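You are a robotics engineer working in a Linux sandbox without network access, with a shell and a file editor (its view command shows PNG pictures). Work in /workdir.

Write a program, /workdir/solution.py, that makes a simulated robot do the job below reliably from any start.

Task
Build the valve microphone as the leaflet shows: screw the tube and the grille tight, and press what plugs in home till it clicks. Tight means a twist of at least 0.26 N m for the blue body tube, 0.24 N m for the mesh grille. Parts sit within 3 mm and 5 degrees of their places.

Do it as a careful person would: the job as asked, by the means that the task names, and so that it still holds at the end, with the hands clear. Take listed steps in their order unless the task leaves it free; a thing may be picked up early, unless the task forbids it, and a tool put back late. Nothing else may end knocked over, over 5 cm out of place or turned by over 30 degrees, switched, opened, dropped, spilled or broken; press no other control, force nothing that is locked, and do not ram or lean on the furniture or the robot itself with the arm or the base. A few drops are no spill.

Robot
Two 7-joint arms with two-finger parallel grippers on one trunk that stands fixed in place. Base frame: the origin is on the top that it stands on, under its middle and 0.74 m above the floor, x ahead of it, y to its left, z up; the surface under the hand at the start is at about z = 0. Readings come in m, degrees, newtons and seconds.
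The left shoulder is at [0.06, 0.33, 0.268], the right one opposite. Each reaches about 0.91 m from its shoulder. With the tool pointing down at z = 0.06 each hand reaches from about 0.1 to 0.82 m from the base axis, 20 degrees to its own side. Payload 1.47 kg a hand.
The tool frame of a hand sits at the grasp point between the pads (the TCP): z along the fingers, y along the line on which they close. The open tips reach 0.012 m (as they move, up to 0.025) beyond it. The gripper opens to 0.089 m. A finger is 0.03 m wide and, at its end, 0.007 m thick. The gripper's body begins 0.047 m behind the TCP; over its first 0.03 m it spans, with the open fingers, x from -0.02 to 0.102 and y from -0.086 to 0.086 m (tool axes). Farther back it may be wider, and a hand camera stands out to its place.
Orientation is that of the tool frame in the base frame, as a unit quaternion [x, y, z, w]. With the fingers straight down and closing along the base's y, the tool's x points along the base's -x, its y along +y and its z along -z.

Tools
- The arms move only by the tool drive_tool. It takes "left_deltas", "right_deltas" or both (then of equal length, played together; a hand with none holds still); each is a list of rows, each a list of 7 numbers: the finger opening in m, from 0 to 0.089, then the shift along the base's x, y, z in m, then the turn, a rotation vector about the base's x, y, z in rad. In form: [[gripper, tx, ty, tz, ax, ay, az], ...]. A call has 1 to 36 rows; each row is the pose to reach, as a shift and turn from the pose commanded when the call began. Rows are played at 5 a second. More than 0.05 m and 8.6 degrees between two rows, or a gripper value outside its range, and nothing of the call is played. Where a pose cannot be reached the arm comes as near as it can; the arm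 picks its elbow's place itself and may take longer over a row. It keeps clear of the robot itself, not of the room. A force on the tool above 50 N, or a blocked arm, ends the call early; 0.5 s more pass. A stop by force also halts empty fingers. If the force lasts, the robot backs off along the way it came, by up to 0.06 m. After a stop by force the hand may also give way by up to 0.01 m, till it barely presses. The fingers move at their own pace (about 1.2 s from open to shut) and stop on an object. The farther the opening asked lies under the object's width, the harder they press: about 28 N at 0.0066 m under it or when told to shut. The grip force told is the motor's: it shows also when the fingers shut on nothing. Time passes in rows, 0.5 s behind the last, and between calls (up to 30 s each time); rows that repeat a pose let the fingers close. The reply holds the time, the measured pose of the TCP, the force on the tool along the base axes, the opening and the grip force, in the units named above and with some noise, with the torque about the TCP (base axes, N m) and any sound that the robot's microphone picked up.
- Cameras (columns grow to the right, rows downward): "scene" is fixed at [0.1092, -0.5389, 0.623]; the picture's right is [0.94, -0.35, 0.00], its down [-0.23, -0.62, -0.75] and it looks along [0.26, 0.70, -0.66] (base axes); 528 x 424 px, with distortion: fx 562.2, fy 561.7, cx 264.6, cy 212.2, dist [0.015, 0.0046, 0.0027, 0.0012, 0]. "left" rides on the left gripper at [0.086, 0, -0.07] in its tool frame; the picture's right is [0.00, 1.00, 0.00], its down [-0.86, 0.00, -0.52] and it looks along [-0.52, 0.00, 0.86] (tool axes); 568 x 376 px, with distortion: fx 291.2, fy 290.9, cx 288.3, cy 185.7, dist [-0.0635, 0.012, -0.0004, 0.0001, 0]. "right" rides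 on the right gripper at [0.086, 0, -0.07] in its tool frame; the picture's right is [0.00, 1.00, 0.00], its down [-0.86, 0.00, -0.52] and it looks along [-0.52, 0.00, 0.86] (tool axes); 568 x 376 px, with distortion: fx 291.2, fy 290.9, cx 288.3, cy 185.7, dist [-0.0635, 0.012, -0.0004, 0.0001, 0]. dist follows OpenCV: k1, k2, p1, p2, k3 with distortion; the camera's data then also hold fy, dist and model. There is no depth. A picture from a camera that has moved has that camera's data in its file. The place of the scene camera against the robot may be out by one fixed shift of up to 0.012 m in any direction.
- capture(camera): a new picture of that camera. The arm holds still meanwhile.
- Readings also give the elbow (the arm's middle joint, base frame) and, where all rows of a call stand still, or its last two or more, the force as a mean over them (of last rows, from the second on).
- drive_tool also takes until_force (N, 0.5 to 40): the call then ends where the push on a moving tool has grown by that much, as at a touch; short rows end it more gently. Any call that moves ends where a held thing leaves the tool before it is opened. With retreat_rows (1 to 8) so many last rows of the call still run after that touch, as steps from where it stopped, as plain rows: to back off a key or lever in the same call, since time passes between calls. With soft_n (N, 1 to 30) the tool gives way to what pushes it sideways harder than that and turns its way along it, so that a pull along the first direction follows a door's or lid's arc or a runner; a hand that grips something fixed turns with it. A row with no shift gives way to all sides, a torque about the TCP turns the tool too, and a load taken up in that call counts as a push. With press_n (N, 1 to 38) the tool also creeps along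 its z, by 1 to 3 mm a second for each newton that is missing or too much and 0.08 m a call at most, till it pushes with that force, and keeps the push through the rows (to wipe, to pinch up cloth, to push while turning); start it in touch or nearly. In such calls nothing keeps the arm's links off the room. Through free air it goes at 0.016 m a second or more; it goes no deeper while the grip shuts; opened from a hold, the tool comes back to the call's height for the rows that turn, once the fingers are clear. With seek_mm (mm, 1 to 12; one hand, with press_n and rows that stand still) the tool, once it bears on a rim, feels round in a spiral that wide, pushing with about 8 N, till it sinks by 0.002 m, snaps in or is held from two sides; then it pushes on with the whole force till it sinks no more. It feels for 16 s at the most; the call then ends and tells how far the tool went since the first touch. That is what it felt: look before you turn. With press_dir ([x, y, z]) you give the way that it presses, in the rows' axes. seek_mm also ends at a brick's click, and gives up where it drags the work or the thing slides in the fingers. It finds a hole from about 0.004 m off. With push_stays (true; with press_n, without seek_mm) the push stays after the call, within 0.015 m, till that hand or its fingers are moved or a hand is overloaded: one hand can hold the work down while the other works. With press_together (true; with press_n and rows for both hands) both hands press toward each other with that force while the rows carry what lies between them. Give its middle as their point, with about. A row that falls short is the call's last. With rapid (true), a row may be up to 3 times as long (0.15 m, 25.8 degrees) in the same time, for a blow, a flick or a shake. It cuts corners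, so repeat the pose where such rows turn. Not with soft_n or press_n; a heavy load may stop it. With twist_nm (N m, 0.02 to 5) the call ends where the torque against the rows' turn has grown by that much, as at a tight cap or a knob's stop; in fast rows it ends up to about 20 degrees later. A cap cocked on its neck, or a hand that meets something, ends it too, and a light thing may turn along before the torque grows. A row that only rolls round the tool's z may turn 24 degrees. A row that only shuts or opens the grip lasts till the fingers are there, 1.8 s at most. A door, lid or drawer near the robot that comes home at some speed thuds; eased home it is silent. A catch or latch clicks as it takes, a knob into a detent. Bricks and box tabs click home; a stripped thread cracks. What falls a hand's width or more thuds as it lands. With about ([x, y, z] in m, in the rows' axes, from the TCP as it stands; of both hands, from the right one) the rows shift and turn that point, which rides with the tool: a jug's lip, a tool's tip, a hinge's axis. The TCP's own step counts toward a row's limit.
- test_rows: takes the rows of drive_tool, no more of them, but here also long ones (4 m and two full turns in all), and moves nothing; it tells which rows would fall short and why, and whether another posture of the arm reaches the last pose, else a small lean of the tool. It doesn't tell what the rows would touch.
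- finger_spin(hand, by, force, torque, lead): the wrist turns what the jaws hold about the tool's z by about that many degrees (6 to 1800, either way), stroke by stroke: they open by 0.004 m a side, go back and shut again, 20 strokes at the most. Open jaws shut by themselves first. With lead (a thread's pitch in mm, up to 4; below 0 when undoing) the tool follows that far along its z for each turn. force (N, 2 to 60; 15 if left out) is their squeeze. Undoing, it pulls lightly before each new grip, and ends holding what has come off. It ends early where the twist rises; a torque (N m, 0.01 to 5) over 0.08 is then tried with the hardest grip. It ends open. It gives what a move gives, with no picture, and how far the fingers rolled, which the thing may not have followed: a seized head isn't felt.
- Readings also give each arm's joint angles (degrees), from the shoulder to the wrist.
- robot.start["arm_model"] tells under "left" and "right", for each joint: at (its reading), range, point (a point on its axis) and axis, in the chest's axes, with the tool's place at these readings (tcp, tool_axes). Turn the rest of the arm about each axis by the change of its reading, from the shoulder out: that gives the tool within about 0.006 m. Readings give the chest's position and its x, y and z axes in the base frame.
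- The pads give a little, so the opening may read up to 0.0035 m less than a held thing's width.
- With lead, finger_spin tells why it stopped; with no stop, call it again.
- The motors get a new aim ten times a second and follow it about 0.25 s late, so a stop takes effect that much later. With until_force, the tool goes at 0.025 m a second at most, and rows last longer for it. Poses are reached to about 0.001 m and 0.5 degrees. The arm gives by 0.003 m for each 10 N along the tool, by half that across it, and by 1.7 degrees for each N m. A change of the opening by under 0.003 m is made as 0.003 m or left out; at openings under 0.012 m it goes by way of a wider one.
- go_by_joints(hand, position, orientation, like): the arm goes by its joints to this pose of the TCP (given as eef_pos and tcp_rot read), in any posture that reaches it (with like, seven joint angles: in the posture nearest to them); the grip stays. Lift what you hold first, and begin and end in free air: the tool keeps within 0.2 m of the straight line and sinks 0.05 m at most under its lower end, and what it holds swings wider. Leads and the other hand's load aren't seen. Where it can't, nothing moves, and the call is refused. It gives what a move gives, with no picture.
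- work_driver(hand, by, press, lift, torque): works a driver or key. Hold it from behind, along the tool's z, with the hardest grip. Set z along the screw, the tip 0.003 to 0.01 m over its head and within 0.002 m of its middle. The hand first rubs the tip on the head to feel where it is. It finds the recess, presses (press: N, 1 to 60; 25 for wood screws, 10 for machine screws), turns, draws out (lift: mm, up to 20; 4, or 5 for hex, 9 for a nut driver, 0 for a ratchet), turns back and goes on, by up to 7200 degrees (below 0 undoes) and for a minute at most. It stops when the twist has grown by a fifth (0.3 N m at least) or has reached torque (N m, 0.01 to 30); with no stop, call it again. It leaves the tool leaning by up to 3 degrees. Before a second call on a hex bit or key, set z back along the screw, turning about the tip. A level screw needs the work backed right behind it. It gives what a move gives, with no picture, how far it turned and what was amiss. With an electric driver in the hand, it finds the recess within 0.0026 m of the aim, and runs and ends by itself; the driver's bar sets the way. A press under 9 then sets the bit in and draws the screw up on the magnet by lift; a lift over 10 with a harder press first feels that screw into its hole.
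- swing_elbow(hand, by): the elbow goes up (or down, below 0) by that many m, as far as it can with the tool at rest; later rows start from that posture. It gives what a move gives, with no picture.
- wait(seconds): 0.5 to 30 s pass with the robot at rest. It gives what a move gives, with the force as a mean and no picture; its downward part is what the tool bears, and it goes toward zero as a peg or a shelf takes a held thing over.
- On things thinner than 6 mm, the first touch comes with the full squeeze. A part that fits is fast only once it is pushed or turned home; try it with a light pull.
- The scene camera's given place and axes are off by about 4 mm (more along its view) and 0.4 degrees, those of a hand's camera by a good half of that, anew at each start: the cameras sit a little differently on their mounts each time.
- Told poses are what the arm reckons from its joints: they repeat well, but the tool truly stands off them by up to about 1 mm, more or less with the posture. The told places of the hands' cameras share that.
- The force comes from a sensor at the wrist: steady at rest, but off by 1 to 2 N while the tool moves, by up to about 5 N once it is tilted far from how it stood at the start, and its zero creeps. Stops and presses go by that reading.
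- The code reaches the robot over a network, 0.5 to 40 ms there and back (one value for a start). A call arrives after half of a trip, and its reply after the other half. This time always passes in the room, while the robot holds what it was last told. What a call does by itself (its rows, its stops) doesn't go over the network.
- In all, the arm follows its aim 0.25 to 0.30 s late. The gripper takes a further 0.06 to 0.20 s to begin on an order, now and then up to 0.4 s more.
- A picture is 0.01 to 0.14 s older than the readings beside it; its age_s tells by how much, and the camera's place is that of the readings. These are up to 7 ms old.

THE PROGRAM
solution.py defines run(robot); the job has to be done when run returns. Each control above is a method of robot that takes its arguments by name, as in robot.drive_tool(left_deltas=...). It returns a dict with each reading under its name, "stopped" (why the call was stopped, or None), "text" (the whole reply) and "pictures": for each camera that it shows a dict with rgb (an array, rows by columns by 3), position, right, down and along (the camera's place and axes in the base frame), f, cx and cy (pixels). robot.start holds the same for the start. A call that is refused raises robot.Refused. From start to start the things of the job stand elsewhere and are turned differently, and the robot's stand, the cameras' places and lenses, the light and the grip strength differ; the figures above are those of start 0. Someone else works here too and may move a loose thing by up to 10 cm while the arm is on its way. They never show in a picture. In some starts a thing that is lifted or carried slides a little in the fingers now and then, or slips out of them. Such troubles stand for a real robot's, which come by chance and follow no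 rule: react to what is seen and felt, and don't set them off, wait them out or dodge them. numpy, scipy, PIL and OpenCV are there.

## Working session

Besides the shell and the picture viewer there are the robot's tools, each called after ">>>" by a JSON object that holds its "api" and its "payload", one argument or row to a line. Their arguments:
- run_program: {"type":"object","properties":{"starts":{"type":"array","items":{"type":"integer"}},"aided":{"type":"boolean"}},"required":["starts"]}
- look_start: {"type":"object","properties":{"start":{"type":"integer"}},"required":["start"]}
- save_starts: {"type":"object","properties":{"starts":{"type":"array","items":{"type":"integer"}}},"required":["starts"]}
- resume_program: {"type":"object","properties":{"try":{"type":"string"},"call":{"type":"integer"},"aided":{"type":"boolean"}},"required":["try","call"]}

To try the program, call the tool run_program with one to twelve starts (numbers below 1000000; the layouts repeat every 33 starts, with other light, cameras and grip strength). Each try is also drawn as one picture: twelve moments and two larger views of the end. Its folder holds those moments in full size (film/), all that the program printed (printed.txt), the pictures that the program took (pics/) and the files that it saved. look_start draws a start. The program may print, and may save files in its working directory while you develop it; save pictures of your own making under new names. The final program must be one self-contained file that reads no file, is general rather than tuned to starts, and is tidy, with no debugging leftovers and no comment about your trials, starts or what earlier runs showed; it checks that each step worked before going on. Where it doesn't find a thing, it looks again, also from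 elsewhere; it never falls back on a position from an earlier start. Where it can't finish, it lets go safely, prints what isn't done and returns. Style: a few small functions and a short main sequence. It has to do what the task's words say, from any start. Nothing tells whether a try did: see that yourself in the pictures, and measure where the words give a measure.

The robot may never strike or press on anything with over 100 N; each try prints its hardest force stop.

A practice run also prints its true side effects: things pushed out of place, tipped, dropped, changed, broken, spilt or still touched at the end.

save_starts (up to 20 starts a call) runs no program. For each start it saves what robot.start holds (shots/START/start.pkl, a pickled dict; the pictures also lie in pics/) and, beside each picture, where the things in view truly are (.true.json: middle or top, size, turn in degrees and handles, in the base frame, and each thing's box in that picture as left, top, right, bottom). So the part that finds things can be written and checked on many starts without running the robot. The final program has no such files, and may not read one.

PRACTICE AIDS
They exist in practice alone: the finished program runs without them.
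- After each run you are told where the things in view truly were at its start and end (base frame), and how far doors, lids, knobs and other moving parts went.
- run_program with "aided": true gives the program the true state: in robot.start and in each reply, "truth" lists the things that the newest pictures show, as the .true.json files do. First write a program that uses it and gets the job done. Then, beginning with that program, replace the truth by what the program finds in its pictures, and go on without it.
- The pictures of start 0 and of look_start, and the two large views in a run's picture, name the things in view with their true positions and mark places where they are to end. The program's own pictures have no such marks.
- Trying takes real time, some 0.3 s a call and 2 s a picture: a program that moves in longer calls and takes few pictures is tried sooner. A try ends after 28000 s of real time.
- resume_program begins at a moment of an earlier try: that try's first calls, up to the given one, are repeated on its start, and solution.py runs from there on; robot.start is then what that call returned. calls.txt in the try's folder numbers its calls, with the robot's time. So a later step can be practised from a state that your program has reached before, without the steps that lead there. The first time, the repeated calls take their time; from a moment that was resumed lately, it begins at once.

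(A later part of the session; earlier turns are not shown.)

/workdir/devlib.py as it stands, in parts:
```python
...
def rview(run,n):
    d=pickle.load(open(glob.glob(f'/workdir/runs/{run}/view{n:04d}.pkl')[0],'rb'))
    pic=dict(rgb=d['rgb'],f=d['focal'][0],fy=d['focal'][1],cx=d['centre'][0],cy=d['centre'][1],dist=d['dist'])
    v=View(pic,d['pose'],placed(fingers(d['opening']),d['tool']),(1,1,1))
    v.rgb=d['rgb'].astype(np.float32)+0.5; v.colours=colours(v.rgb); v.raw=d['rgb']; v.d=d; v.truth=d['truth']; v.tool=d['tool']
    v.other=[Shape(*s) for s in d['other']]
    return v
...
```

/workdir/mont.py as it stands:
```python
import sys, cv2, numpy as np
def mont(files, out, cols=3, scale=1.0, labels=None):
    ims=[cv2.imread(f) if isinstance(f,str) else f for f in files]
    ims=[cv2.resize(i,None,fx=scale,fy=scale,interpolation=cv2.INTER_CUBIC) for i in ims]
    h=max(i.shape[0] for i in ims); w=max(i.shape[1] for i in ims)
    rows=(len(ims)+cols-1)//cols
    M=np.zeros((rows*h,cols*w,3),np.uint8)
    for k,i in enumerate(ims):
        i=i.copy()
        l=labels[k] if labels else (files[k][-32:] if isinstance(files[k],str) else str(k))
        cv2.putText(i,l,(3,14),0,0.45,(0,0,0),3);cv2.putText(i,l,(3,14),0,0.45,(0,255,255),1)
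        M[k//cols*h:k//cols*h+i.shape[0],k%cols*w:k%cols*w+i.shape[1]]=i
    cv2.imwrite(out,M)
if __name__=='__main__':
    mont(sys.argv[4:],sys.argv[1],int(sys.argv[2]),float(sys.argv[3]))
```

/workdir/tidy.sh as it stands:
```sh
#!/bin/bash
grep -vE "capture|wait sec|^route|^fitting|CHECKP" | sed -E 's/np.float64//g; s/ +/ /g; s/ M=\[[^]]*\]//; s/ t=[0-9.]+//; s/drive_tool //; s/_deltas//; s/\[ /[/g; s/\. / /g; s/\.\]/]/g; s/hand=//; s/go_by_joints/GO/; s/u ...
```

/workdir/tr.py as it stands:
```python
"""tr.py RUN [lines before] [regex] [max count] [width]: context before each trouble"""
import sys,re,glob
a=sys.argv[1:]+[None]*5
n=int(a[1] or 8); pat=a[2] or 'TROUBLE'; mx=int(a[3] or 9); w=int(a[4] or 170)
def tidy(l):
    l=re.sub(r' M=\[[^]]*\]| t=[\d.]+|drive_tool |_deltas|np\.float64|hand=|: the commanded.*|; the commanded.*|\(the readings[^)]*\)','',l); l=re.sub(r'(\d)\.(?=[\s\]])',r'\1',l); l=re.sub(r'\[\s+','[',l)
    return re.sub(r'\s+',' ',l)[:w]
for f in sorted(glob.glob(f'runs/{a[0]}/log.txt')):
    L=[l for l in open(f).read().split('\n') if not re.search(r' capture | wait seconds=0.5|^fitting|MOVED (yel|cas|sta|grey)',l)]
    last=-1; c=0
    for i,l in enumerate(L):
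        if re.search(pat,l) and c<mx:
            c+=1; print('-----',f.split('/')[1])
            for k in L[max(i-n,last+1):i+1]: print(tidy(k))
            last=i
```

```bash
cd /workdir && grep -n "def refit" -A22 src/30_vision.py; grep -n "def align" -A45 src/30_vision.py; grep -n "def slack" -A10 src/50_robot.py; grep -n "def take" -A22 src/50_robot.py
```

```text
228:def refit(shapes, T, views, doubt, others=(), pivot=None):
229-    """Like fit, for a thing that may also have moved much farther in the ways that it is most in doubt."""
230-    near = fit(shapes, T, views, doubt, others, pivot=pivot)
231-    far = fit(shapes, T, views, np.where(np.array(doubt) > 1, (7, 7, 7, 14, 14, 7), doubt), others, (26, 12, 6, 3, 2), pivot=pivot)
232-    return far if far[1] > 1.3 * near[1] + 0.03 else near
233-
234-
235-def spans(*doubts):
236-    return np.concatenate([np.r_[np.array(d[:3]) * MM, np.radians(d[3:])] for d in doubts]) + 1e-7
237-
238-
239-def middle_of(shapes):
240-    return np.average([s.pose[:3, 3] for s in shapes], axis=0, weights=[s.half.prod() for s in shapes])
241-
242-
159:def align(targets, doubt, reaches=(8, 3, 2), ties=None):
160-    """Fits unknowns of the given standard deviations so that edges lie where the pictures show them.
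161-
162-    Each target is (view, shapes, a function from the unknowns to the shapes' pose in the camera, other shapes
163-    in the way); ties(unknowns) should come near zero too. Returns the unknowns and each target's share of edges found."""
164-    doubt = np.asarray(doubt, float)
165-    x, identity = np.zeros(len(doubt)), np.eye(len(doubt))
166-    for reach in reaches:
167-        sights = [Sight(view, shapes, pose(x * doubt), screen, reach + 1) for view, shapes, pose, screen in targets]
168-        contrast = np.concatenate([s.contrast for s in sights])
169-        if len(contrast) < 6:
170-            return x * doubt, np.zeros(len(targets))
171-        owner = np.repeat(np.eye(len(targets)), [len(s.at) for s in sights], axis=0)
172-        J = np.concatenate([np.array([s.slide(t[2]((x + 0.01 * e) * doubt)) for e in identity]).T / 0.01
173-                            for s, t in zip(sights, targets)])
174-        step = np.r_[best_overlap(J, contrast, x, reach) if reach > 3 else 0 * x, np.zeros(len(targets))]
175-        J = np.c_[J, SWELL * owner]
176-        slack, K = np.zeros(1), np.zeros((1, len(step)))
177-        if ties and reach <= 3:
178-            slack = ties(x * doubt)
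179-            K = np.array([(ties((x + 0.05 * e) * doubt) - slack) / 0.05 for e in identity] + [0 * slack] * len(targets)).T
180-        for blur in (1.5, 1.0, 0.7, 0.7):
181-            offset, strength = nearest_edges(contrast, sights[0].offsets, J @ step, blur)
182-            weight, hold = strength / (1 + ((offset - J @ step) / blur) ** 2) ** 2, 1 / (1 + ((slack + K @ step) / 4) ** 2)
183-            step = np.linalg.solve(J.T * weight @ J + K.T * hold @ K + np.eye(len(step)),
184-                                   J.T @ (weight * offset) - K.T @ (hold * slack) - np.r_[x, np.zeros(len(targets))])
185-        x = x + step[:len(x)]
186-    return x * doubt, (strength * np.exp(-(offset - J @ step) ** 2 / 1.5)) @ owner / (owner.sum(0) + 6 / len(targets))
187-
188-
189-def best_overlap(J, contrast, x, reach):
190-    """A random search for the step that lays the most edge points on contrast."""
191-    random = np.random.default_rng(0)
192-    rows = random.permutation(len(J))[:400]
193-    table = cv2.GaussianBlur(contrast[rows] / (contrast[rows] + 0.15), (7, 1), 1.5)
194-    table[:, [0, -1]] = np.median(table, axis=1, keepdims=True)
195-    J, middle = J[rows], table.shape[1] // 2
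196-    gains, ways = np.linalg.eigh(J.T @ J / len(J))
197-    scale = ways * np.minimum(1.2, 0.4 * reach / np.sqrt(np.abs(gains) + 1e-9))
198-    steps = np.zeros((1, len(x)))
199-    for width, keep in ((1, 40), (0.4, 20), (0.2, 8), (0.1, 1)):
200-        parents = steps[random.integers(len(steps), size=1000)]
201-        steps = np.r_[steps, parents + width * random.normal(size=parents.shape) @ scale.T]
202-        columns = np.clip(np.rint(2 * steps @ J.T).astype(int) + middle, 0, 2 * middle)
203-        merit = table[np.arange(len(J)), columns].mean(1) - 0.002 * ((x + steps) ** 2).sum(1)
204-        steps = steps[np.argsort(-merit)[:keep]]
237:    def slack(self):
238-        """The pivot between the pads about which the load may shift and turn, and by how many mm and degrees."""
239-        points = apply(self.held, surface(self.load)[0])
240-        touch = np.exp(-Solid(fingers(self.opening)[:2]).distance(points).clip(0, 0.02) / MM)
241-        middle = touch @ points / touch.sum() * [1, 0, 1]
242-        swing = np.clip(0.14 / norm(points - middle, axis=1).max(), 1.2, 4)
243-        if self.load in DISCS and abs(self.held[1, 0]) < 0.5:  # held by its rim, it may also roll
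244-            return frame(middle, np.cross(self.held[:3, 0], [0, 1, 0]), self.held[:3, 0]), (1.5, 0.3, 1.5, 4, swing, 0.5)
245-        return shift(*middle), (1.5, 0.3, 1.5, 0.5, swing, 0.5)
246-
247-    def outside(self):
189:    def take(self, name, T, grasp):
190-        """Feels its way to a grasp on the part that lies at T, and closes. After a touch it leaves room for the fingers to close."""
191-        if not self.move(T @ grasp.pose, 0.002, until_force=3.5):
192-            growth = finger_tip(grasp.width) - finger_tip(self.opening)
193-            self.move(self.pose @ shift(z=-0.0005 - max(growth, 0)), 0.002)
194-        held = inv(self.pose) @ T
195-        self.set_grip(grasp.width + (0.002 if grasp.opening < grasp.width else -0.011))
196-        if name == "post" and abs(self.opening - grasp.width) > 0.004:  # its other side may be between the pads
197-            held, grasp = held @ turn("z", 90), grasp._replace(width=(7.8 + 13.9) * MM - grasp.width)
198-        if not -0.004 < self.opening - grasp.width < 0.003:
199-            raise Trouble(f"the fingers did not close on the {name} as they should")
200-        self.load, self.held, self.width, self.loose = name, held, self.opening, grasp.kind == "loose"
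201-
202-    def loosened(self, gap):
203-        """The opening that leaves this gap between each finger and the load."""
204-        return self.opening + 2 * gap * (-1 if self.load == "rubber ring" and not self.loose else 1)
205-
206-    def release(self, gap):
207-        opening, self.load = self.loosened(gap), None
208-        self.set_grip(opening)
209-
210-    def swing(self, joints):
211-        """Goes by the joints to this posture. Tells whether the robot took the order."""
```

```bash
cd /workdir && sed -n 1,200p devlib.py | head -70; grep -n " #114[23] \| #114[67] \| #1135 \| #1136 \| #1126 \| #1127 " runs/038_start19/log.txt | cut -c1-120
```

```text
import pickle,cv2,numpy as np,time,glob
from mic import *
from mont import mont
np.set_printoptions(precision=2,suppress=True,linewidth=200)
def toolpose(w,h):
    T=shift(*w[h+'_eef_pos']); T[:3,:3]=Rotation.from_quat(w[h+'_tcp_rot']).as_matrix(); return T
def campose(p):
    T=shift(*p['position']); T[:3,:3]=Rotation.from_matrix(np.c_[p['right'],p['down'],p['along']]).as_matrix(); return T
def mkview(e,white=(1,1,1),mode='cam',mount=EYE):
    n,h,az,el,r=e; p=r['pictures'][h]; C=campose(p)
    if mode=='tool': C=toolpose(r['w'],h)@CAMERA
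    w=r['w'][h+'_opening'] if 'w' in r else 0.0887
    v=View(p,C@mount,placed(fingers(w),C@inv(CAMERA)),white); v.raw=p['rgb']; v.hand=h; v.name=n; v.truth={t['name']:t for t in r.get('truth',[])}; v.tool=C@inv(CAMERA); v.opening=w
    return v
def overlay(v,shapes,T,out=380,half=None,centre=None,others=(),screen=None,gamma=0.8):
    s=Sight(v,shapes,inv(v.pose)@T,(v.fingers if screen is None else screen)+list(others),2)
    if len(s.at)<2: return np.zeros((out,out,3),np.uint8)
    u=(s.at.min(0)+s.at.max(0))/2 if centre is None else v.project(np.array([centre]))[0]
    half=half or (np.ptp(s.at,axis=0).max()*0.6+3); k=out/(2*half)
    M=np.array([[-k,0,out/2+k*u[0]],[0,-k,out/2+k*u[1]]])
    im=cv2.warpAffine(v.raw[...,::-1].copy(),M,(out,out),flags=cv2.INTER_CUBIC); im=(255*(im/255.)**gamma).astype(np.uint8)
    for p in s.at@M[:,:2].T+M[:,2]: cv2.circle(im,(int(p[0]*16),int(p[1]*16)),14,(0,255,0),-1,cv2.LINE_AA,4)
    return im
TN={'transformer':'copper transformer','capacitor':'red capacitor','valve':'glass valve','circuit board':'circuit board','rubber ring':'rubber ring','tube':'blue body tube','brass ring':'brass ring','capsule':'gold capsule','grille':'mesh grille','post':'metal post','pop screen':'pop screen','base':'microphone base'}
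MOUNTS=pickle.load(open('/workdir/mounts.pkl','rb'))
def views(run,idx=None):
    s=int(run.split('start')[1]); L=pickle.load(open(f'/workdir/runs/{run}/log.pkl','rb'))
    return [mkview(L[i],white=cast(s,L[i][1]),mount=nudge(EYE,MOUNTS[s,L[i][1]])) for i in (range(len(L)) if idx is None else idx)]
def extent(shapes):
    pts=np.concatenate([skin(s,0.001) for s in shapes]); return (pts.min(0)+pts.max(0))/2
def from_truth(name,t,shapes=None):
    shapes=shapes or SHAPES[name]; c=inv(shift(*extent(shapes))); out=[]
    for k in range(4):
        if t['tilt']<30 or t['tilt']>150: out.append(shift(*t['centre'])@turn('z',t['yaw']+90*k)@turn('y',t['tilt'])@c)
        else: out.append(shift(*t['centre'])@turn('z',t['yaw']+90*k)@turn('y',t['tilt'])@c)
    return out
def best_from_truth(name,V,shapes=None,doubt=(1,1,1,2,2,3)):
    t=[v.truth[TN[name]] for v in V if TN[name] in v.truth][0]; shapes=shapes or SHAPES[name]
    res=[fit(shapes,T,V,doubt,reaches=(6,3,2)) for T in from_truth(name,t,shapes)]
    return max(res,key=lambda r:r[1].mean())

import functools
@functools.lru_cache(None)
def cast(s,h): return colour_cast(pickle.load(open(f'/workdir/shots/{s}/start.pkl','rb'))['pictures'][h])

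BASE=SHAPES['base']; TN.update({'beige board':'beige parts board','purple board':'purple parts board'})

def rview(run,n):
    d=pickle.load(open(glob.glob(f'/workdir/runs/{run}/view{n:04d}.pkl')[0],'rb'))
    pic=dict(rgb=d['rgb'],f=d['focal'][0],fy=d['focal'][1],cx=d['centre'][0],cy=d['centre'][1],dist=d['dist'])
    v=View(pic,d['pose'],placed(fingers(d['opening']),d['tool']),(1,1,1))
    v.rgb=d['rgb'].astype(np.float32)+0.5; v.colours=colours(v.rgb); v.raw=d['rgb']; v.d=d; v.truth=d['truth']; v.tool=d['tool']
    v.other=[Shape(*s) for s in d['other']]
    return v
def crop(v,centre,half,out=380,gamma=0.8):
    u=v.project(np.array([centre]))[0]; k=out/(2*half)
    M=np.array([[-k,0,out/2+k*u[0]],[0,-k,out/2+k*u[1]]])
    im=cv2.warpAffine(v.raw[...,::-1].copy(),M,(out,out),flags=cv2.INTER_CUBIC); return (255*(im/255.)**gamma).astype(np.uint8)
import re
def view_numbers(run,pattern):
    """numbers of the views taken just before notes that match"""
    out=[];last=[]
    for l in open(glob.glob(f'/workdir/runs/{run}/log.txt')[0]):
        m=re.match(r'  #(\d+) capture',l)
        if m: last=(last+[int(m.group(1))])[-3:]
        elif re.search(pattern,l): out.append((list(last),l.strip()))
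    return out
1515:  #1126 t=1832.0 wait seconds=0.5 -> p=[ 335.3 -722.5  331. ] F=[ 1.04  1.58 -1.41] M=[-0.25  0.16  0.  ] w=66.0 g=
1516:  #1127 capture left
1528:  #1135 t=1845.4 wait seconds=0.5 -> p=[ 335.3 -722.5  331. ] F=[ 1.02  1.53 -1.44] M=[-0.24  0.15 -0.01] w=66.0 g=
1529:  #1136 capture left
1537:  #1142 t=1855.6 wait seconds=0.5 -> p=[331.7  88.8 115.9] F=[ 1.6  -0.14 -0.94] M=[0.06 0.27 0.11] w=66.0 g=0.1 
1538:  #1143 capture right
1543:  #1146 t=1859.4 wait seconds=0.5 -> p=[331.7  88.8 115.9] F=[ 1.58 -0.1  -0.95] M=[0.07 0.27 0.11] w=66.0 g=0.1 
1544:  #1147 capture left
```

```bash
cd /workdir && export OMP_NUM_THREADS=1 OPENBLAS_NUM_THREADS=1 && cat > t88.py <<'EOF'
from devlib import *
ims=[]
for run,ns in (('038_start19',(1127,1136,1143,1149)),):
    for n in ns:
        try: v=rview(run,n)
        except Exception as e: print(n,e); continue
        im=cv2.resize(v.raw[...,::-1],None,fx=1.15,fy=1.15,interpolation=cv2.INTER_CUBIC)
        ims.append((255*(im/255.)**0.8).astype(np.uint8))
while len(ims)<4: ims.append(0*ims[0])
cv2.imwrite('v/a.png',np.vstack([np.hstack(ims[:2]),np.hstack(ims[2:])]))
EOF
python t88.py
```

```text
(no output)
```

View /workdir/v/a.png

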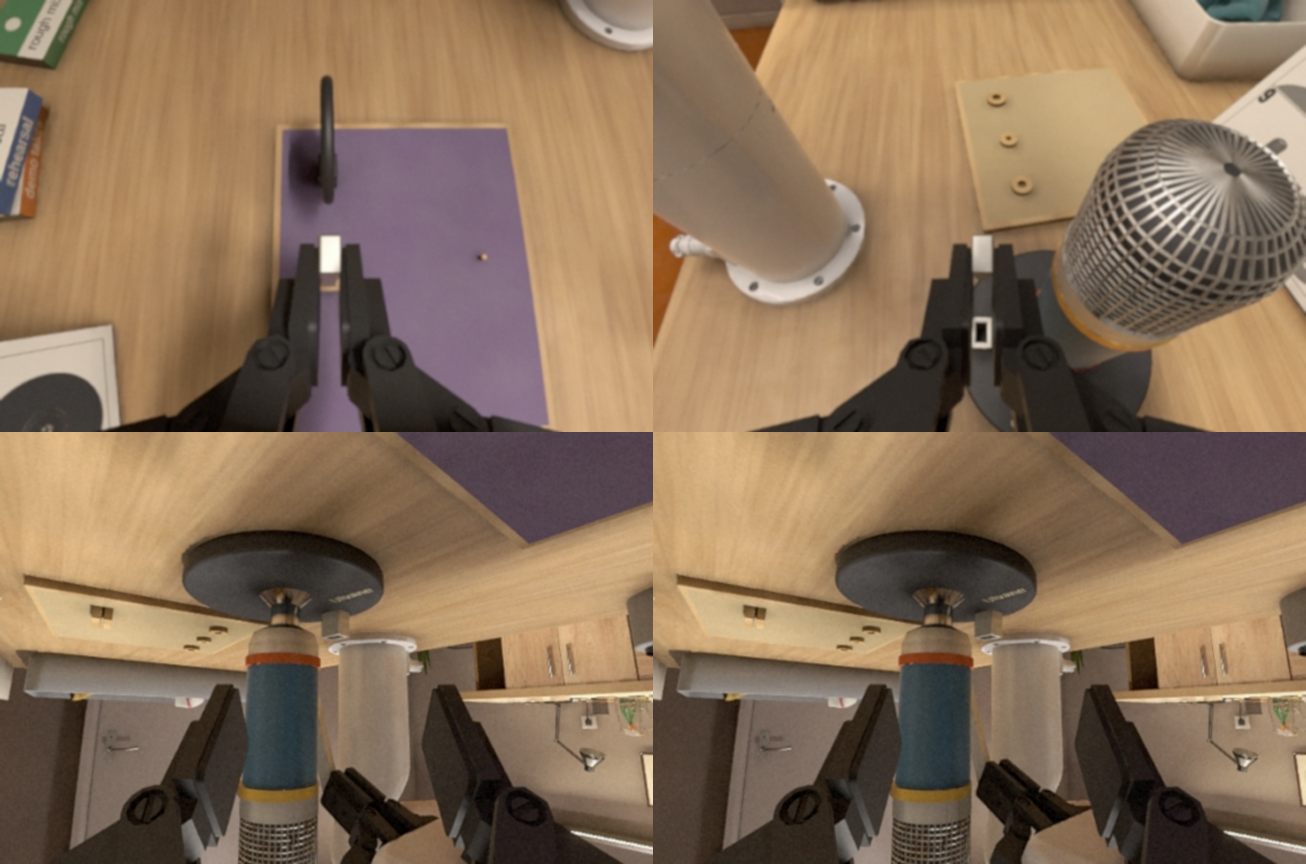

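```bash
cd /workdir && awk '/DONE capacitor/{f=1} f' runs/038_start29/log.txt | grep -v "^ *#" | grep -v "^fitting\|^route\|MOVED (yel\|^vantage\|found .*board [01]\|found base\|found pop\|found post\|found gri\|found caps\|found brass\|found tube\|found rubb" | ./tidy.sh 170 | head -60; grep -n "left the tool\|thud" runs/038_start29/log.txt | cut -c1-250
```

```text
DONE capacitor c=[208.6 -62.6 97.9] tilt=0.2 TRUE [209 -63 99] tilt=0 yaw=173.0
choices valve ('left', (5.69), 4.0, (16, -28), 16) ('right', (6.92), 0.0, (16, 0), 16)
looked for valve 0.42 c=[200.3 197.2 35.9] tilt=0.2 TRUE [200 195 37] tilt=0 yaw=-90.0
choices valve ('left', (5.69), 4.0, (16, -28), 16) ('right', (6.97), 0.0, (16, 0), 16)
seen valve 0.63 0.43 2 c=[199.9 196.8 35.8] tilt=0.4 c=[198.8 196.8 35.3] tilt=0.1 TRUE [200 195 37] tilt=0 yaw=-90.0
choices valve ('left', (5.69), 4.0, (16, -28), 16)
seen valve 0.59 0.57 3 c=[198.5 196.9 35.5] tilt=0.2 c=[197.9 197.4 35 ] tilt=0.1 TRUE [200 195 37] tilt=0 yaw=-90.0
in hand valve 0.51 c=[197.2 197.8 64.9] tilt=0.1 c=[197.7 197.4 65.3] tilt=0.4 0.51 TRUE [200 195 67] tilt=0 yaw=-90.0
seat valve [3.2 7.07 10.9 ]
in hand valve 0.58 c=[201.3 -88.2 160 ] tilt=1.7 c=[200.4 -85.6 158.3] tilt=0.3 0.61 TRUE [201 -89 160] tilt=0 yaw=-118.0
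relate valve [0.56 0.74 0.68 0.68] [-0.36 -0.02 0.96] [0 -1.26 -0 ] [0.26 1.87 -0.16] [-0.06 -0 -0.1 ] [-2.32 0.3 0.18] c=[201 -87.2 159.4] tilt=0.5 TRUE [201 -89 160] ti
in hand valve 0.50 c=[201.5 -85 116.2] tilt=0.3 c=[201 -83.6 115.7] tilt=0.2 0.58 TRUE [201 -85 117] tilt=0 yaw=-118.0
relate valve [0.29 0.67 0.67 0.68] [-0.53 0 0.94] [-0.2 -1.62 0.11] [-0.32 0.06 0.18] [-0.08 -0.04 0.01] [-2.44 0.35 0.39] c=[201.1 -83.8 115.7] tilt=1.4 TRUE [201 -85 11
entered valve 7.73 c=[200.2 -83.7 111.3] tilt=0.0 TRUE [201 -85 112] tilt=1 yaw=-118.0
TROUBLE the valve did not go in
seat valve [9.03 10.67 10.86]
in hand valve 0.47 c=[199.7 -84.7 156.8] tilt=2.9 c=[199.7 -83.8 157.9] tilt=0.4 0.55 TRUE [200 -86 157] tilt=1 yaw=-133.0
relate valve [0.47 0.74 0.62 0.58] [-0.56 -0.01 0.98] [-0.05 -1.67 0.03] [1.04 1.16 -0.32] [-0.01 0.05 0.06] [1.28 0.25 -0.38] c=[199.7 -83.4 156.2] tilt=1.3 TRUE [200 -8
in hand valve 0.41 c=[201.1 -84.7 116.3] tilt=2.1 c=[201.1 -83.2 116.1] tilt=0.2 0.61 TRUE [201 -85 117] tilt=0 yaw=-133.0
relate valve [0.41 0.65 0.48 0.55] [-0.52 -0.01 0.74] [-0.05 -1.51 0.03] [-0.05 -0.02 0.09] [-0.02 -0.07 0.05] [1.32 0.27 -0.17] c=[201.1 -83.5 115.9] tilt=0.6 TRUE [201 
entered valve 2.14 c=[201 -83.3 105.7] tilt=0.4 TRUE [201 -85 107] tilt=1 yaw=-133.0
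sought valve 0 59 2.14 c=[201 -83.3 105.7] tilt=0.4 TRUE [201 -85 107] tilt=1 yaw=-133.0
pressed valve 20.71 0.96 c=[201.5 -83.5 104.5] tilt=0.5 TRUE [201 -85 105] tilt=1 yaw=-133.0
DONE valve c=[201.1 -83 103.5] tilt=0.1 TRUE [201 -85 105] tilt=0 yaw=-133.0
choices circuit board ('left', (6.72), 3.83, (22, 105), 22) ('right', (7.24), 5.0, 'loose', 5)
looked for circuit board 0.67 c=[378.3 278.1 4.1] tilt=86.3 TRUE [379 278 4] tilt=86 yaw=-135.0
choices circuit board ('left', (6.52), 3.83, (22, 105), 22) ('right', (7.24), 5.0, 'loose', 5)
seen circuit board 0.78 0.73 2 c=[378.5 278 4.2] tilt=86.0 c=[378.7 277.9 3.8] tilt=86.0 TRUE [379 278 4] tilt=86 yaw=-135.0
choices circuit board ('left', (6.53), 3.83, (22, 105), 22)
seen circuit board 0.59 0.70 3 c=[378.7 277.8 4.3] tilt=85.6 c=[378.9 277.6 3.9] tilt=85.8 TRUE [379 278 4] tilt=86 yaw=-135.0
in hand circuit board 0.41 c=[385.9 271.1 32.2] tilt=85.1 c=[385.2 271.2 32.8] tilt=85.6 0.12 TRUE [386 272 33] tilt=87 yaw=-135.0
seat circuit board [2.21 100 ]
MOVED blue body tube [369 -76 26] -> [350 -81 26] by #544
TROUBLE the circuit board slipped from the fingers
MOVED circuit board [487 -111 32] -> [472 -131 11] by #545
MOVED blue body tube [350 -81 26] -> [326 -89 26] by #545
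TROUBLE no hand reaches the circuit board
TROUBLE no hand reaches the circuit board
TROUBLE no hand reaches the circuit board
choices circuit board ('left', (18.98), 6.09, 'loose', 5) ('right', (21.71), 6.09, 'loose', 5)
looked for circuit board 0.30 c=[474.9 -137.4 5.4] tilt=86.9 TRUE [472 -131 11] tilt=89 yaw=-178.0
choices circuit board ('left', (22.22), 6.09, 'loose', 5)
seen circuit board 0.36 0.50 2 c=[473.5 -132.7 9 ] tilt=90.6 c=[474.8 -134.6 6 ] tilt=87.3 TRUE [472 -131 11] tilt=89 yaw=-178.0
choices circuit board ('left', (18.72), 5.38, 'loose', 5)
seen circuit board 0.46 0.51 3 c=[472.3 -131.8 10.2] tilt=90.7 c=[473.7 -133.7 8.1] tilt=88.2 TRUE [472 -131 11] tilt=89 yaw=-178.0
TROUBLE the fingers did not close on the circuit board as they should
TROUBLE no hand reaches the circuit board
choices circuit board ('left', (2.28), 1.5, (11.6, -14), 12) ('right', (2.79), 1.5, (11.6, 14), 12)
looked for circuit board 0.18 c=[454.3 -129.3 47.3] tilt=16.5 TRUE [473 -132 11] tilt=89 yaw=-178.0
TROUBLE the circuit board is not where it was
723:  #544 t=803.3 go_by_joints hand=left -> p=[357.4 -42.3 313.5] F=[ 5.  -0.2 -0.2] M=[ 0.02 -0.11 -0.81] w=10.4 g=0.1 q=[-60.  83.  98. 148. 158.  20. 143.] dq=11 heard: thud, thud | stopped (left hand): the held thing left the tool; the commanded
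```

View /workdir/runs/038_start29/film.png

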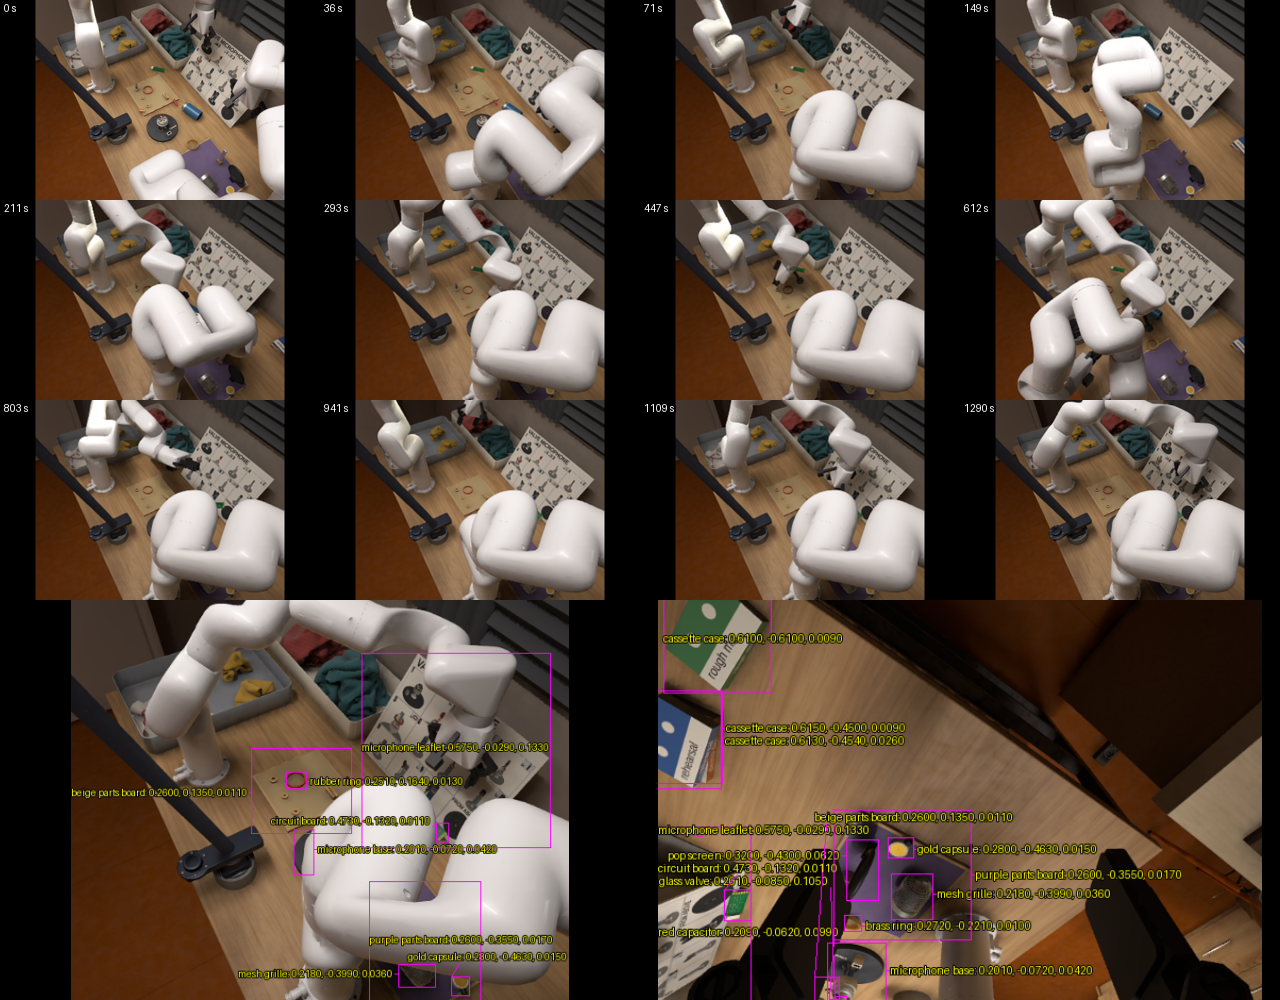

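```bash
cd /workdir && python tr.py 038_start29 14 "TROUBLE the circuit board slipped|did not close on the circuit" 2 200; grep "found circuit" runs/038_start29/log.txt | ./tidy.sh 150
```

```text
----- 038_start29
route [0.61 6.73 0 ] 128
 #537 go_by_joints left -> p=[233.4 -47.2 313.9] F=[5.6 0.2 0.1] w=22.0 g=27.8 q=[-63 76 103 161 122 25 155] dq=1 
 #538 go_by_joints left -> p=[225 -47.9 320.3] F=[5.2 -0.4 -0.1] w=22.0 g=27.7 q=[-61 86 100 161 152 21 134] dq=2 
 #539 go_by_joints left -> p=[199.9 -49.1 297.8] F=[5.1 -0.2 -0.1] w=22.0 g=28.2 q=[-60 86 97 163 155 20 134] dq=17 
 #539 REFUSED go_by_joints left [-61 99 79 162 130 17 124]: it found no way there; nothing moved
route [0.49 6.68 0 ] 128
 #540 go_by_joints left -> p=[260.9 -53 324.5] F=[4.7 0.2 0.4] w=22.0 g=27.5 q=[-59 87 99 158 165 24 151] dq=3 
 #541 go_by_joints left -> p=[200.9 -47.3 320.1] F=[5.5 0.1 0.1] w=22.0 g=27.6 q=[-61 82 104 163 151 22 140] dq=15 
 #542 go_by_joints left -> p=[194.9 -37.4 278.1] F=[5.3 0.1 0.3] w=22.0 g=28.5 q=[-60 86 100 159 145 6 144] dq=37 
 #542 REFUSED go_by_joints left [-61 99 79 162 130 17 124]: it found no way there; nothing moved
route [0.58 6.61 0 ] 128
 #543 go_by_joints left -> p=[193.9 -37.4 320.1] F=[5.5 0.3 -0.1] w=22.0 g=28.0 q=[-60 83 110 158 153 5 146] dq=1 
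MOVED blue body tube [369 -76 26] -> [350 -81 26] by #544
 #544 go_by_joints left -> p=[357.4 -42.3 313.5] F=[5 -0.2 -0.2] w=10.4 g=0.1 q=[-60 83 98 148 158 20 143] dq=11 heard: thud, thud | stopped (left hand): the held thing left the tool
TROUBLE the circuit board slipped from the fingers
----- 038_start29
 #719 go_by_joints left -> p=[411.3 -190.8 87.7] F=[-0.3 -1.4 -1.1] w=11.3 g=0.2 q=[67 32 -4 105 -58 38 -159] dq=4 
seen circuit board 0.36 0.50 2 c=[473.5 -132.7 9 ] tilt=90.6 c=[474.8 -134.6 6 ] tilt=87.3 TRUE [472 -131 11] tilt=89 yaw=-178.0
choices circuit board ('left', (18.72), 5.38, 'loose', 5)
route [1.28 0 0 ] 8
 #722 go_by_joints left -> p=[412.2 -190.3 170.6] F=[-0.4 -1.6 -1.2] w=11.3 g=0.0 q=[43 26 25 103 -62 52 -164] dq=0 
 #723 go_by_joints left -> p=[390.6 -204.4 124.2] F=[0 -1.3 -1.2] w=11.3 g=0.0 q=[29 42 51 96 -74 69 -166] dq=2 
 #724 go_by_joints left -> p=[442 -191.6 170.2] F=[0 -1.4 -1.3] w=11.3 g=0.0 q=[13 58 77 89 -86 85 -168] dq=4 
 #725 go_by_joints left -> p=[441.1 -192.5 70.1] F=[-0.1 -1.9 -0.6] w=11.3 g=0.1 q=[25 50 49 92 -77 63 -163] dq=2 
 #726 left=4x[11.8 10.13 1.26 -17.65 0.04 -0.09 0.1 ] until_force=8 -> p=[451.5 -190.2 52 ] F=[-0.8 -1.7 -1.1] w=11.3 g=0.0 
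seen circuit board 0.46 0.51 3 c=[472.3 -131.8 10.2] tilt=90.7 c=[473.7 -133.7 8.1] tilt=88.2 TRUE [472 -131 11] tilt=89 yaw=-178.0
 #729 left=2x[11.8 -0.66 0.09 -9.9 0.44 -6.68 -0.19] until_force=8 -> p=[450.4 -190.5 42.2] F=[-0.9 -1.8 -1.4] w=11.3 g=0.1 
 #730 left=12x[11.8 12.21 1 -16.05 -0.07 0.14 -0.34] until_force=3.5 -> p=[460 -190.4 30.6] F=[-0.6 -1.5 -1 ] w=11.3 g=0.1 stopped in row 11 (left hand): the force on the tool changed by as much as wa
 #731 left=2x[11.8 -0.29 -0.02 0.4 0 0 0 ] -> p=[459 -190 31.7] F=[-0.4 -1.8 -1.3] w=11.3 g=0.1 
 #732 left=3x[0 0 0 0 0 0 0] -> p=[459 -190 31.6] F=[-0.41 -1.77 -1.37] w=0.0 g=19.9 
TROUBLE the fingers did not close on the circuit board as they should
found circuit board 0.77 c=[379.3 276.6 4 ] tilt=85.9 TRUE [379 278 4] tilt=86 yaw=-135.0
found circuit board 0.72 c=[379 278.3 4.9] tilt=86.5 TRUE [379 278 4] tilt=86 yaw=-135.0
found circuit board 0.74 c=[473.7 -131.8 5.2] tilt=86.7 TRUE [472 -131 11] tilt=89 yaw=-178.0
found circuit board 0.74 c=[473.8 -131.2 5.4] tilt=86.8 TRUE [472 -131 11] tilt=89 yaw=-178.0
found circuit board 0.66 c=[474.6 -130.6 5.1] tilt=86.7 TRUE [472 -131 11] tilt=89 yaw=-178.0
found circuit board 0.51 c=[474.4 -139.5 4.4] tilt=86.2 TRUE [472 -131 11] tilt=89 yaw=-178.0
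found circuit board 0.47 c=[473.3 -131.5 8.5] tilt=89.4 TRUE [473 -132 11] tilt=89 yaw=-178.0
found circuit board 0.32 c=[455 -134.8 48 ] tilt=22.6 TRUE [473 -132 11] tilt=89 yaw=-178.0
```

```bash
cd /workdir && cat src/60_bench.py
```

```text
# ---------------------------------------------------------------- the work place

MAST = [bar("black", 240, 80, 0, 160), bar("black", 290, 110, 0, 900, at=(-80, 0))]
COMPUTER = [bar("black", 400, 500, 0, 480, at=(-260, -700))]
WALLS = [bar("black", 3000, 3000, 0, 900, (1310, 1840)), bar("black", 600, 2000, 760, 900, at=(700, 0))]
PARKED = np.radians([-55, 0, 0, 100, 0, 80, 0])
LEVERS = np.array([0.6, 0.6, 0.4, 0.45, 0.25, 0.25, 0.1])  # about how far each joint moves the hand, in m for each radian


class Clutter:
    """Room kept over all that isn't bare table: as high as a basket at its edge, and as high as the leaflet toward the back."""

    CORNER, CELL, COUNTS = np.array([0.0, -0.9, 0.0]), 0.01, np.array([80, 180, 40])

    def __init__(self):
        self.cells = np.moveaxis(np.indices(self.COUNTS), 0, -1)[:, :, 0] * self.CELL + self.CORNER
        self.bare = self.cells[..., 0] < 0.17
        self.update([], MAST)

    def update(self, views, shapes):
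        for view in views:
            tone = cv2.blur(view.colours, (5, 5)) - WOOD
            wood = (np.abs(tone) < [0.12, 0.15, 1.0]).all(2) & (tone[..., 1] > -0.11 - 0.15 * tone[..., 2])
            self.bare |= (wood & ~view.blind)[view.indices(self.cells)] & (norm(self.cells - view.pose[:3, 3] * [1, 1, 0], axis=2) < 0.3)
        free = self.bare | (Solid(shapes).distance(self.cells + 0.01 * UP) < 0.02)
        free = cv2.morphologyEx(np.uint8(free), cv2.MORPH_CLOSE, np.ones((5, 5)))
        self.free = cv2.morphologyEx(free, cv2.MORPH_OPEN, np.ones((5, 5))) > 0
        depth = distance_transform_edt(~self.free, (self.CELL, 3 * self.CELL))
        height = np.minimum(0.07 + 1.5 * depth, np.interp(self.cells[..., 0], (0.4, 0.49), (0.1, 0.28))) * ~self.free
        taken = np.arange(self.COUNTS[2]) * self.CELL < height[..., None]
        self.room = (distance_transform_edt(~taken) - distance_transform_edt(taken) + taken - 1) * self.CELL

    def distance(self, points):
        return self.room[tuple(np.clip((points - self.CORNER) / self.CELL + 0.5, 0, self.COUNTS - 1).astype(int).T)]


class Bench:
    """The two hands and all that is known of the table."""

    def __init__(self, robot):
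        self.hands = left, right = Hand(robot, "left"), Hand(robot, "right")
        left.other, right.other = right, left
        self.places, self.fitted, self.clutter = {}, {}, Clutter()
        self.surveys, self.missed, self.tried, self.judged = 0, [], [], EYE

    def poses(self):
        return self.places | {name: self.places["base"] @ T for name, T in self.fitted.items()}

    def next_part(self):
        return next((name for name in SEATS if name not in self.fitted), None)

    def built(self):
        """The shapes of the base and of all that is fitted to it, in the base's own frame."""
        return SHAPES["base"] + shapes_of(self.fitted)

    def shapes(self, but=()):
        return shapes_of(self.poses(), but)

    def suspicion(self, name, T):
        """How much less to trust a part that seems to be deep in the clutter, where it was looked for in vain, or not where it was."""
        cluttered = self.clutter.distance(np.array([[*T[:2, 3], 0.12]]))[0] < 0
        misses = sum(part == name and norm((T - place)[:3, 3]) < 0.03 for part, place in self.missed)
        return 0.3 * cluttered + 0.15 * misses - 0.1 * (name in self.places and not has_moved(name, self.places[name], T))

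    def room(self, hand, points, but=(), more=()):
        """How far each point of this hand or its arm is from the table, the things on it and the robot, as far as 0.1 m."""
        own, other = (h.arm.points[0, :2] / MM for h in (hand, hand.other))
        groups = [[rod("white", 150, 0, 330, at=own)], [rod("white", 130, 0, 330, at=other), rod("white", 260, 170, 360, at=other)],
                  MAST, COMPUTER, WALLS, more] + [placed(SHAPES[n], T) for n, T in self.poses().items() if n not in but]
        flat = points.reshape(-1, 3)
        room = np.minimum(flat[:, 2].clip(max=0.1), self.clutter.distance(flat))
        for shapes in filter(len, groups):
            middles = np.array([s.pose[:3, 3] for s in shapes])
            reach = np.array([np.abs(s.pose[:3, :3]) @ s.half for s in shapes]) + 0.1
            near = np.arange(len(flat))
            for axis, (low, high) in enumerate(zip((middles - reach).min(0), (middles + reach).max(0))):
                near = near[np.abs(flat[near, axis] - (low + high) / 2) < (high - low) / 2]
            room[near] = np.minimum(room[near], Solid(shapes).distance(flat[near]))
        return room.reshape(points.shape[:-1])

    def effort(self, hand, poses, opening, backs=(0,), but=(), more=(), way=None, spare=0.0):
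        """A cost for each pose of the tool, reached from so far back along it: for lack of room and for a strained arm."""
        joints, cost = hand.arm.solve(poses)
        cost += crowding(self.room(hand, hand.arm.balls(joints), but, more) - 0.048, 0.035)
        ways = np.stack([backed(poses, back, way) for back in backs], axis=1)
        if backs[-1]:
            cost = np.maximum(cost, 0.7 * hand.arm.solve(ways[:, -1], joints)[1])
        millimetres = np.rint(np.broadcast_to(opening, len(poses)) / MM).astype(int)
        slim = np.concatenate([[UP]] + [apply(T, studs(name)) for name, T in self.places.items() if name in SLIM and name not in but])
        slim = slim[KDTree(poses[:, :3, 3]).query(slim)[0] < 0.2]
        for size in np.unique(millimetres):
            chosen = (millimetres == size) & (cost < NEVER)
            if chosen.any():
                points, margin = cloud(size)
                lack = crowding(self.room(hand, apply(ways[chosen], points) + 0.0015 * UP, but, more), margin + spare)
                if len(slim):
                    lack = np.maximum(lack, crowding(Solid(gripper(size * MM)).distance(apply(inv(ways[chosen]), slim)), 0.006))
                cost[chosen] += lack
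        unease = sum(5 * np.exp(-np.square(steps_to(T[None], poses) * [25, 25, 25, 2.5, 2.5, 2.5]).sum(1)) for T in hand.mishaps)
        return np.where(cost < RISKY, cost + unease, NEVER)

    def travel(self, hand, target, back=0.0, way=None):
        """Brings the tool through free air to so far behind the target, in the posture that suits the target."""
        hand.aim, goal = target, backed(target, back, way)
        if not self._in_line(hand, goal, 0.1):
            joints = hand.arm.solve(goal[None], hand.arm.solve(target[None])[0])[0][0]
            if not self.swing(hand, self._outside(hand, goal, joints)[1]) and not self._in_line(hand, goal, 0.2):
                raise Trouble(f"the {hand.side} arm finds no way")
        if not hand.is_at(goal, 0.002):
            hand.glide(goal)
        if not hand.is_at(goal, 0.008):
            raise Trouble(f"the {hand.side} arm did not get where it should")

    def _in_line(self, hand, goal, within):
        """Whether the tool can go straight to this goal, in much the same posture, and on to its aim."""
        near, strain = hand.arm.solve(np.array([goal, hand.aim]), hand.joints)
        step = step_between(hand.pose, goal)
        room = self._tool_room(hand, np.array([nudge(hand.pose, share * step) for share in np.linspace(0, 1, 12)]))
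        return (strain.max() < 120 * within and np.abs(near[0] - hand.joints).max() < 6 * within and norm(step[:3]) < within
                and room.min() > min(room[0], room[-1], 0.012) - 0.002)

    def _tool_room(self, hand, poses):
        """For each pose of the tool, the room that the gripper and its load have."""
        return self.room(hand, apply(poses, hand.outside()), more=hand.other.shapes()).min(1)

    def _outside(self, hand, pose, joints):
        """The nearest pose straight behind or above this one at which the tool has room all round, and its posture."""
        backs = np.linspace(0, 0.12, 13)
        lines = np.array([backed(pose, back, way) for way in (None, UP) for back in backs])
        postures, strain = hand.arm.solve(lines, joints)
        room = np.where(strain < NEVER, self._tool_room(hand, lines), -1).reshape(2, -1)
        passable = np.minimum.accumulate(room, axis=1) > min(room[0, 0], 0.012) - 0.002
        best = np.where(passable, np.minimum(room, 0.022) - 0.1 * backs, -1).argmax()
        return lines[best], postures[best]

    def swing(self, hand, joints):
        """Takes the arm to this posture by a way that has room, and by another where the robot refuses that. Tells whether it got there."""
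        out = self._outside(hand, hand.pose, hand.joints)[0]
        if not hand.is_at(out, 0.002):
            hand.glide(out)
        for _ in range(6):
            stops = self._route(hand, joints)
            if stops is None or all(hand.swing(stop) for stop in stops):
                return stops is not None
        return False

    def _route(self, hand, joints):
        """The postures along a short and roomy way, from a random search that begins with the way back and with ways over the top."""
        ends = np.array([hand.joints, joints])
        raised = np.tile(hand.arm.chain(ends)[0], (7, 1, 1, 1))
        raised[..., 2, 3] = np.maximum(raised[..., 2, 3], np.c_[[0, 0.12, 0.17, 0.22, 0.27, 0.32, 0.38]])
        corners = hand.arm.solve(raised.reshape(-1, 4, 4), np.tile(ends, (7, 1)))[0].reshape(7, 2, 7)
        young = np.array([[ends[0], first, (first + last) / 2, last, ends[1]] for first, last in corners]
                         + [[ends[0], *hand.route[-2:0:-1], ends[1]]])
        routes, scores = np.zeros((0, 5, 7)), np.zeros((0, 3))
        for k, width in enumerate((0.35, 0.3, 0.2, 0.15, 0.1) * 5):
            routes, scores = np.r_[routes, young], np.r_[scores, self._weigh(hand, young)]
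            order = np.argsort(scores.sum(1))
            _, risk, lack = scores[order[0]]
            if lack < (0.1 if k < 20 else 2.6) and (risk < 0.15 or k > 4):
                note("route", scores[order[0]], len(routes))
                route = hand.route = routes[order[0]]
                steps = np.abs(np.diff(route, axis=0)) / ([0.7] * 6 + [1.6])
                return [stop for a, b, step in zip(route, route[1:], steps.max(1)) if step > 0.01
                        for stop in np.linspace(a, b, int(step) + 2)[1:]]
            young = np.repeat(routes[order[:4]], 6, axis=0)
            noise = RANDOM.normal(size=(24, 3, 7)) * (RANDOM.random((24, 3, 1)) < 0.6) * (RANDOM.random((24, 1, 7)) < 0.5)
            young[:, 1:-1] = np.clip(young[:, 1:-1] + width * noise * [1, 0.6, 0.3, 0.8, 1, 1.5, 2], *hand.arm.limits * 0.97)
        note("no route", scores[order[0]], np.degrees(ends))
        return None

    def _weigh(self, hand, routes):
        """For each route its length, a cost for passing close to things, and one for having too little room.

        Near its ends a point needs no more room than it has there."""
        marks = np.cumsum(norm(np.diff(routes, axis=1, prepend=routes[:, :1]) * LEVERS, axis=2) + 1e-9, axis=1)
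        count = int(marks.max() / 0.025) + 8
        path = np.concatenate([np.transpose([np.interp(np.linspace(0, at[-1], count), at, joint) for joint in route.T])
                               for at, route in zip(marks, routes)])
        own = sparse(hand.outside(), 0.015)
        points = np.concatenate([apply(hand.arm.chain(path)[0], own), hand.arm.balls(path)], axis=1).reshape(len(routes), count, -1, 3)
        room = self.room(hand, points, more=hand.other.body())
        room[..., len(own):] -= 0.036
        needed = np.minimum(*(room[:, [end]] + 0.2 * norm(points - points[:, [end]], axis=3) for end in (0, -1)))
        risk = np.square((np.minimum(needed, 0.05) - room).max(2).clip(0) / 0.012) + 100 * hand.arm.shunned(path).reshape(len(routes), -1)
        lack = (np.minimum(needed, 0.022) - 0.003 - room).max(2).clip(0)
        return np.c_[marks[:, -1], marks[:, -1] * risk.mean(1), 300 * lack.mean(1) + 100 * lack.max(1) + 2 * lack.any(1)]

    def park(self, hand):
        """Takes the hand out of the way, and first the other one if there is no room else."""
        def parked(h):
            return h.is_at(h.arm.chain(PARKED[None])[0][0], 0.03) or self.swing(h, PARKED)

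        if not (parked(hand) or parked(hand.other) and parked(hand)):
            raise Trouble(f"the {hand.side} arm finds no way back")

    def survey(self, hand):
        """Pictures straight down on this hand's half of the table, each time with the fingers hiding something else."""
        views = []
        self.park(hand.other)
        if not hand.load:
            hand.set_grip(OPEN)
        roll = (0, -40, 40)[self.surveys % 3] * hand.sign
        for y in (0.48, 0.29, 0.1):
            self.travel(hand, frame([0.31, hand.sign * y, 0.36], [0, 0, -1], [0, 1, 0]) @ turn("z", roll) @ inv(CAMERA))
            views.append(hand.look().without(hand.carried()))
        return views

    def rise(self, hand):
        """Lifts the hand straight up till it and its load are above all that stands near them."""
        own = np.concatenate([skin(s, 0.01) for s in hand.shapes()])
        things = np.concatenate([skin(s, 0.01) for s in self.shapes()] + [own * [1, 1, 0]])
        gap, nearest = KDTree(own[:, :2]).query(things[:, :2], 30, distance_upper_bound=0.02)
        height = (things[:, 2:] - np.r_[own[:, 2], 1][nearest]).max() + 0.015
        return height < 0 or hand.move(shift(z=min(height, 0.16)) @ hand.pose, 0.005, until_force=8)

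    def vantage(self, hand, sights, wish, distances, slopes, screen, more=()):
        """Brings the camera to where it sees these points, from the direction that wish(directions) costs least.

        The shapes in screen are in the way of its sight, and those in more in the way of the hand."""
        middle, more = sights.mean(0), hand.other.body() + list(more)
        cameras = np.array([shift(*middle) @ turn("z", bearing) @ turn("x", -90 - slope) @ shift(z=-distance) @ turn("z", roll) @ turn("x", aim)
                            for bearing, slope, distance, roll, aim in product(range(0, 360, 20), slopes, distances, (0, 90, 180, 270), (0, -18))])
        poses, rays = cameras @ inv(CAMERA), middle - cameras[:, :3, 3]
        screen = Solid([s for s in screen if s.paint != "glass"])

        def further(k):
            hidden = screen.hides(np.tile(sights, (len(k), 1)), np.repeat(cameras[k, :3, 3], len(sights), axis=0))
            return self.effort(hand, poses[k], hand.opening, (0, 0.03), more=more, spare=0.02) + 8 * hidden.reshape(len(k), -1).mean(1)

        best, cost = cheapest(10 * norm(rays, axis=1) + wish(unit(rays)) + 0.6 * poses[:, 2, 2], further)
        if best is None:
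            raise Trouble(f"the {hand.side} camera finds no place to look from")
        note("vantage", hand.side, cost, cameras[best, :3, 3] - middle, screen.hides(sights, cameras[best, :3, 3]).mean())
        self.travel(hand, poses[best])


def backed(poses, back, way=None):
    """Tool poses drawn back along their own z, or else along the given way."""
    return poses @ shift(z=-back) if way is None else shift(*back * np.asarray(way)) @ poses
```

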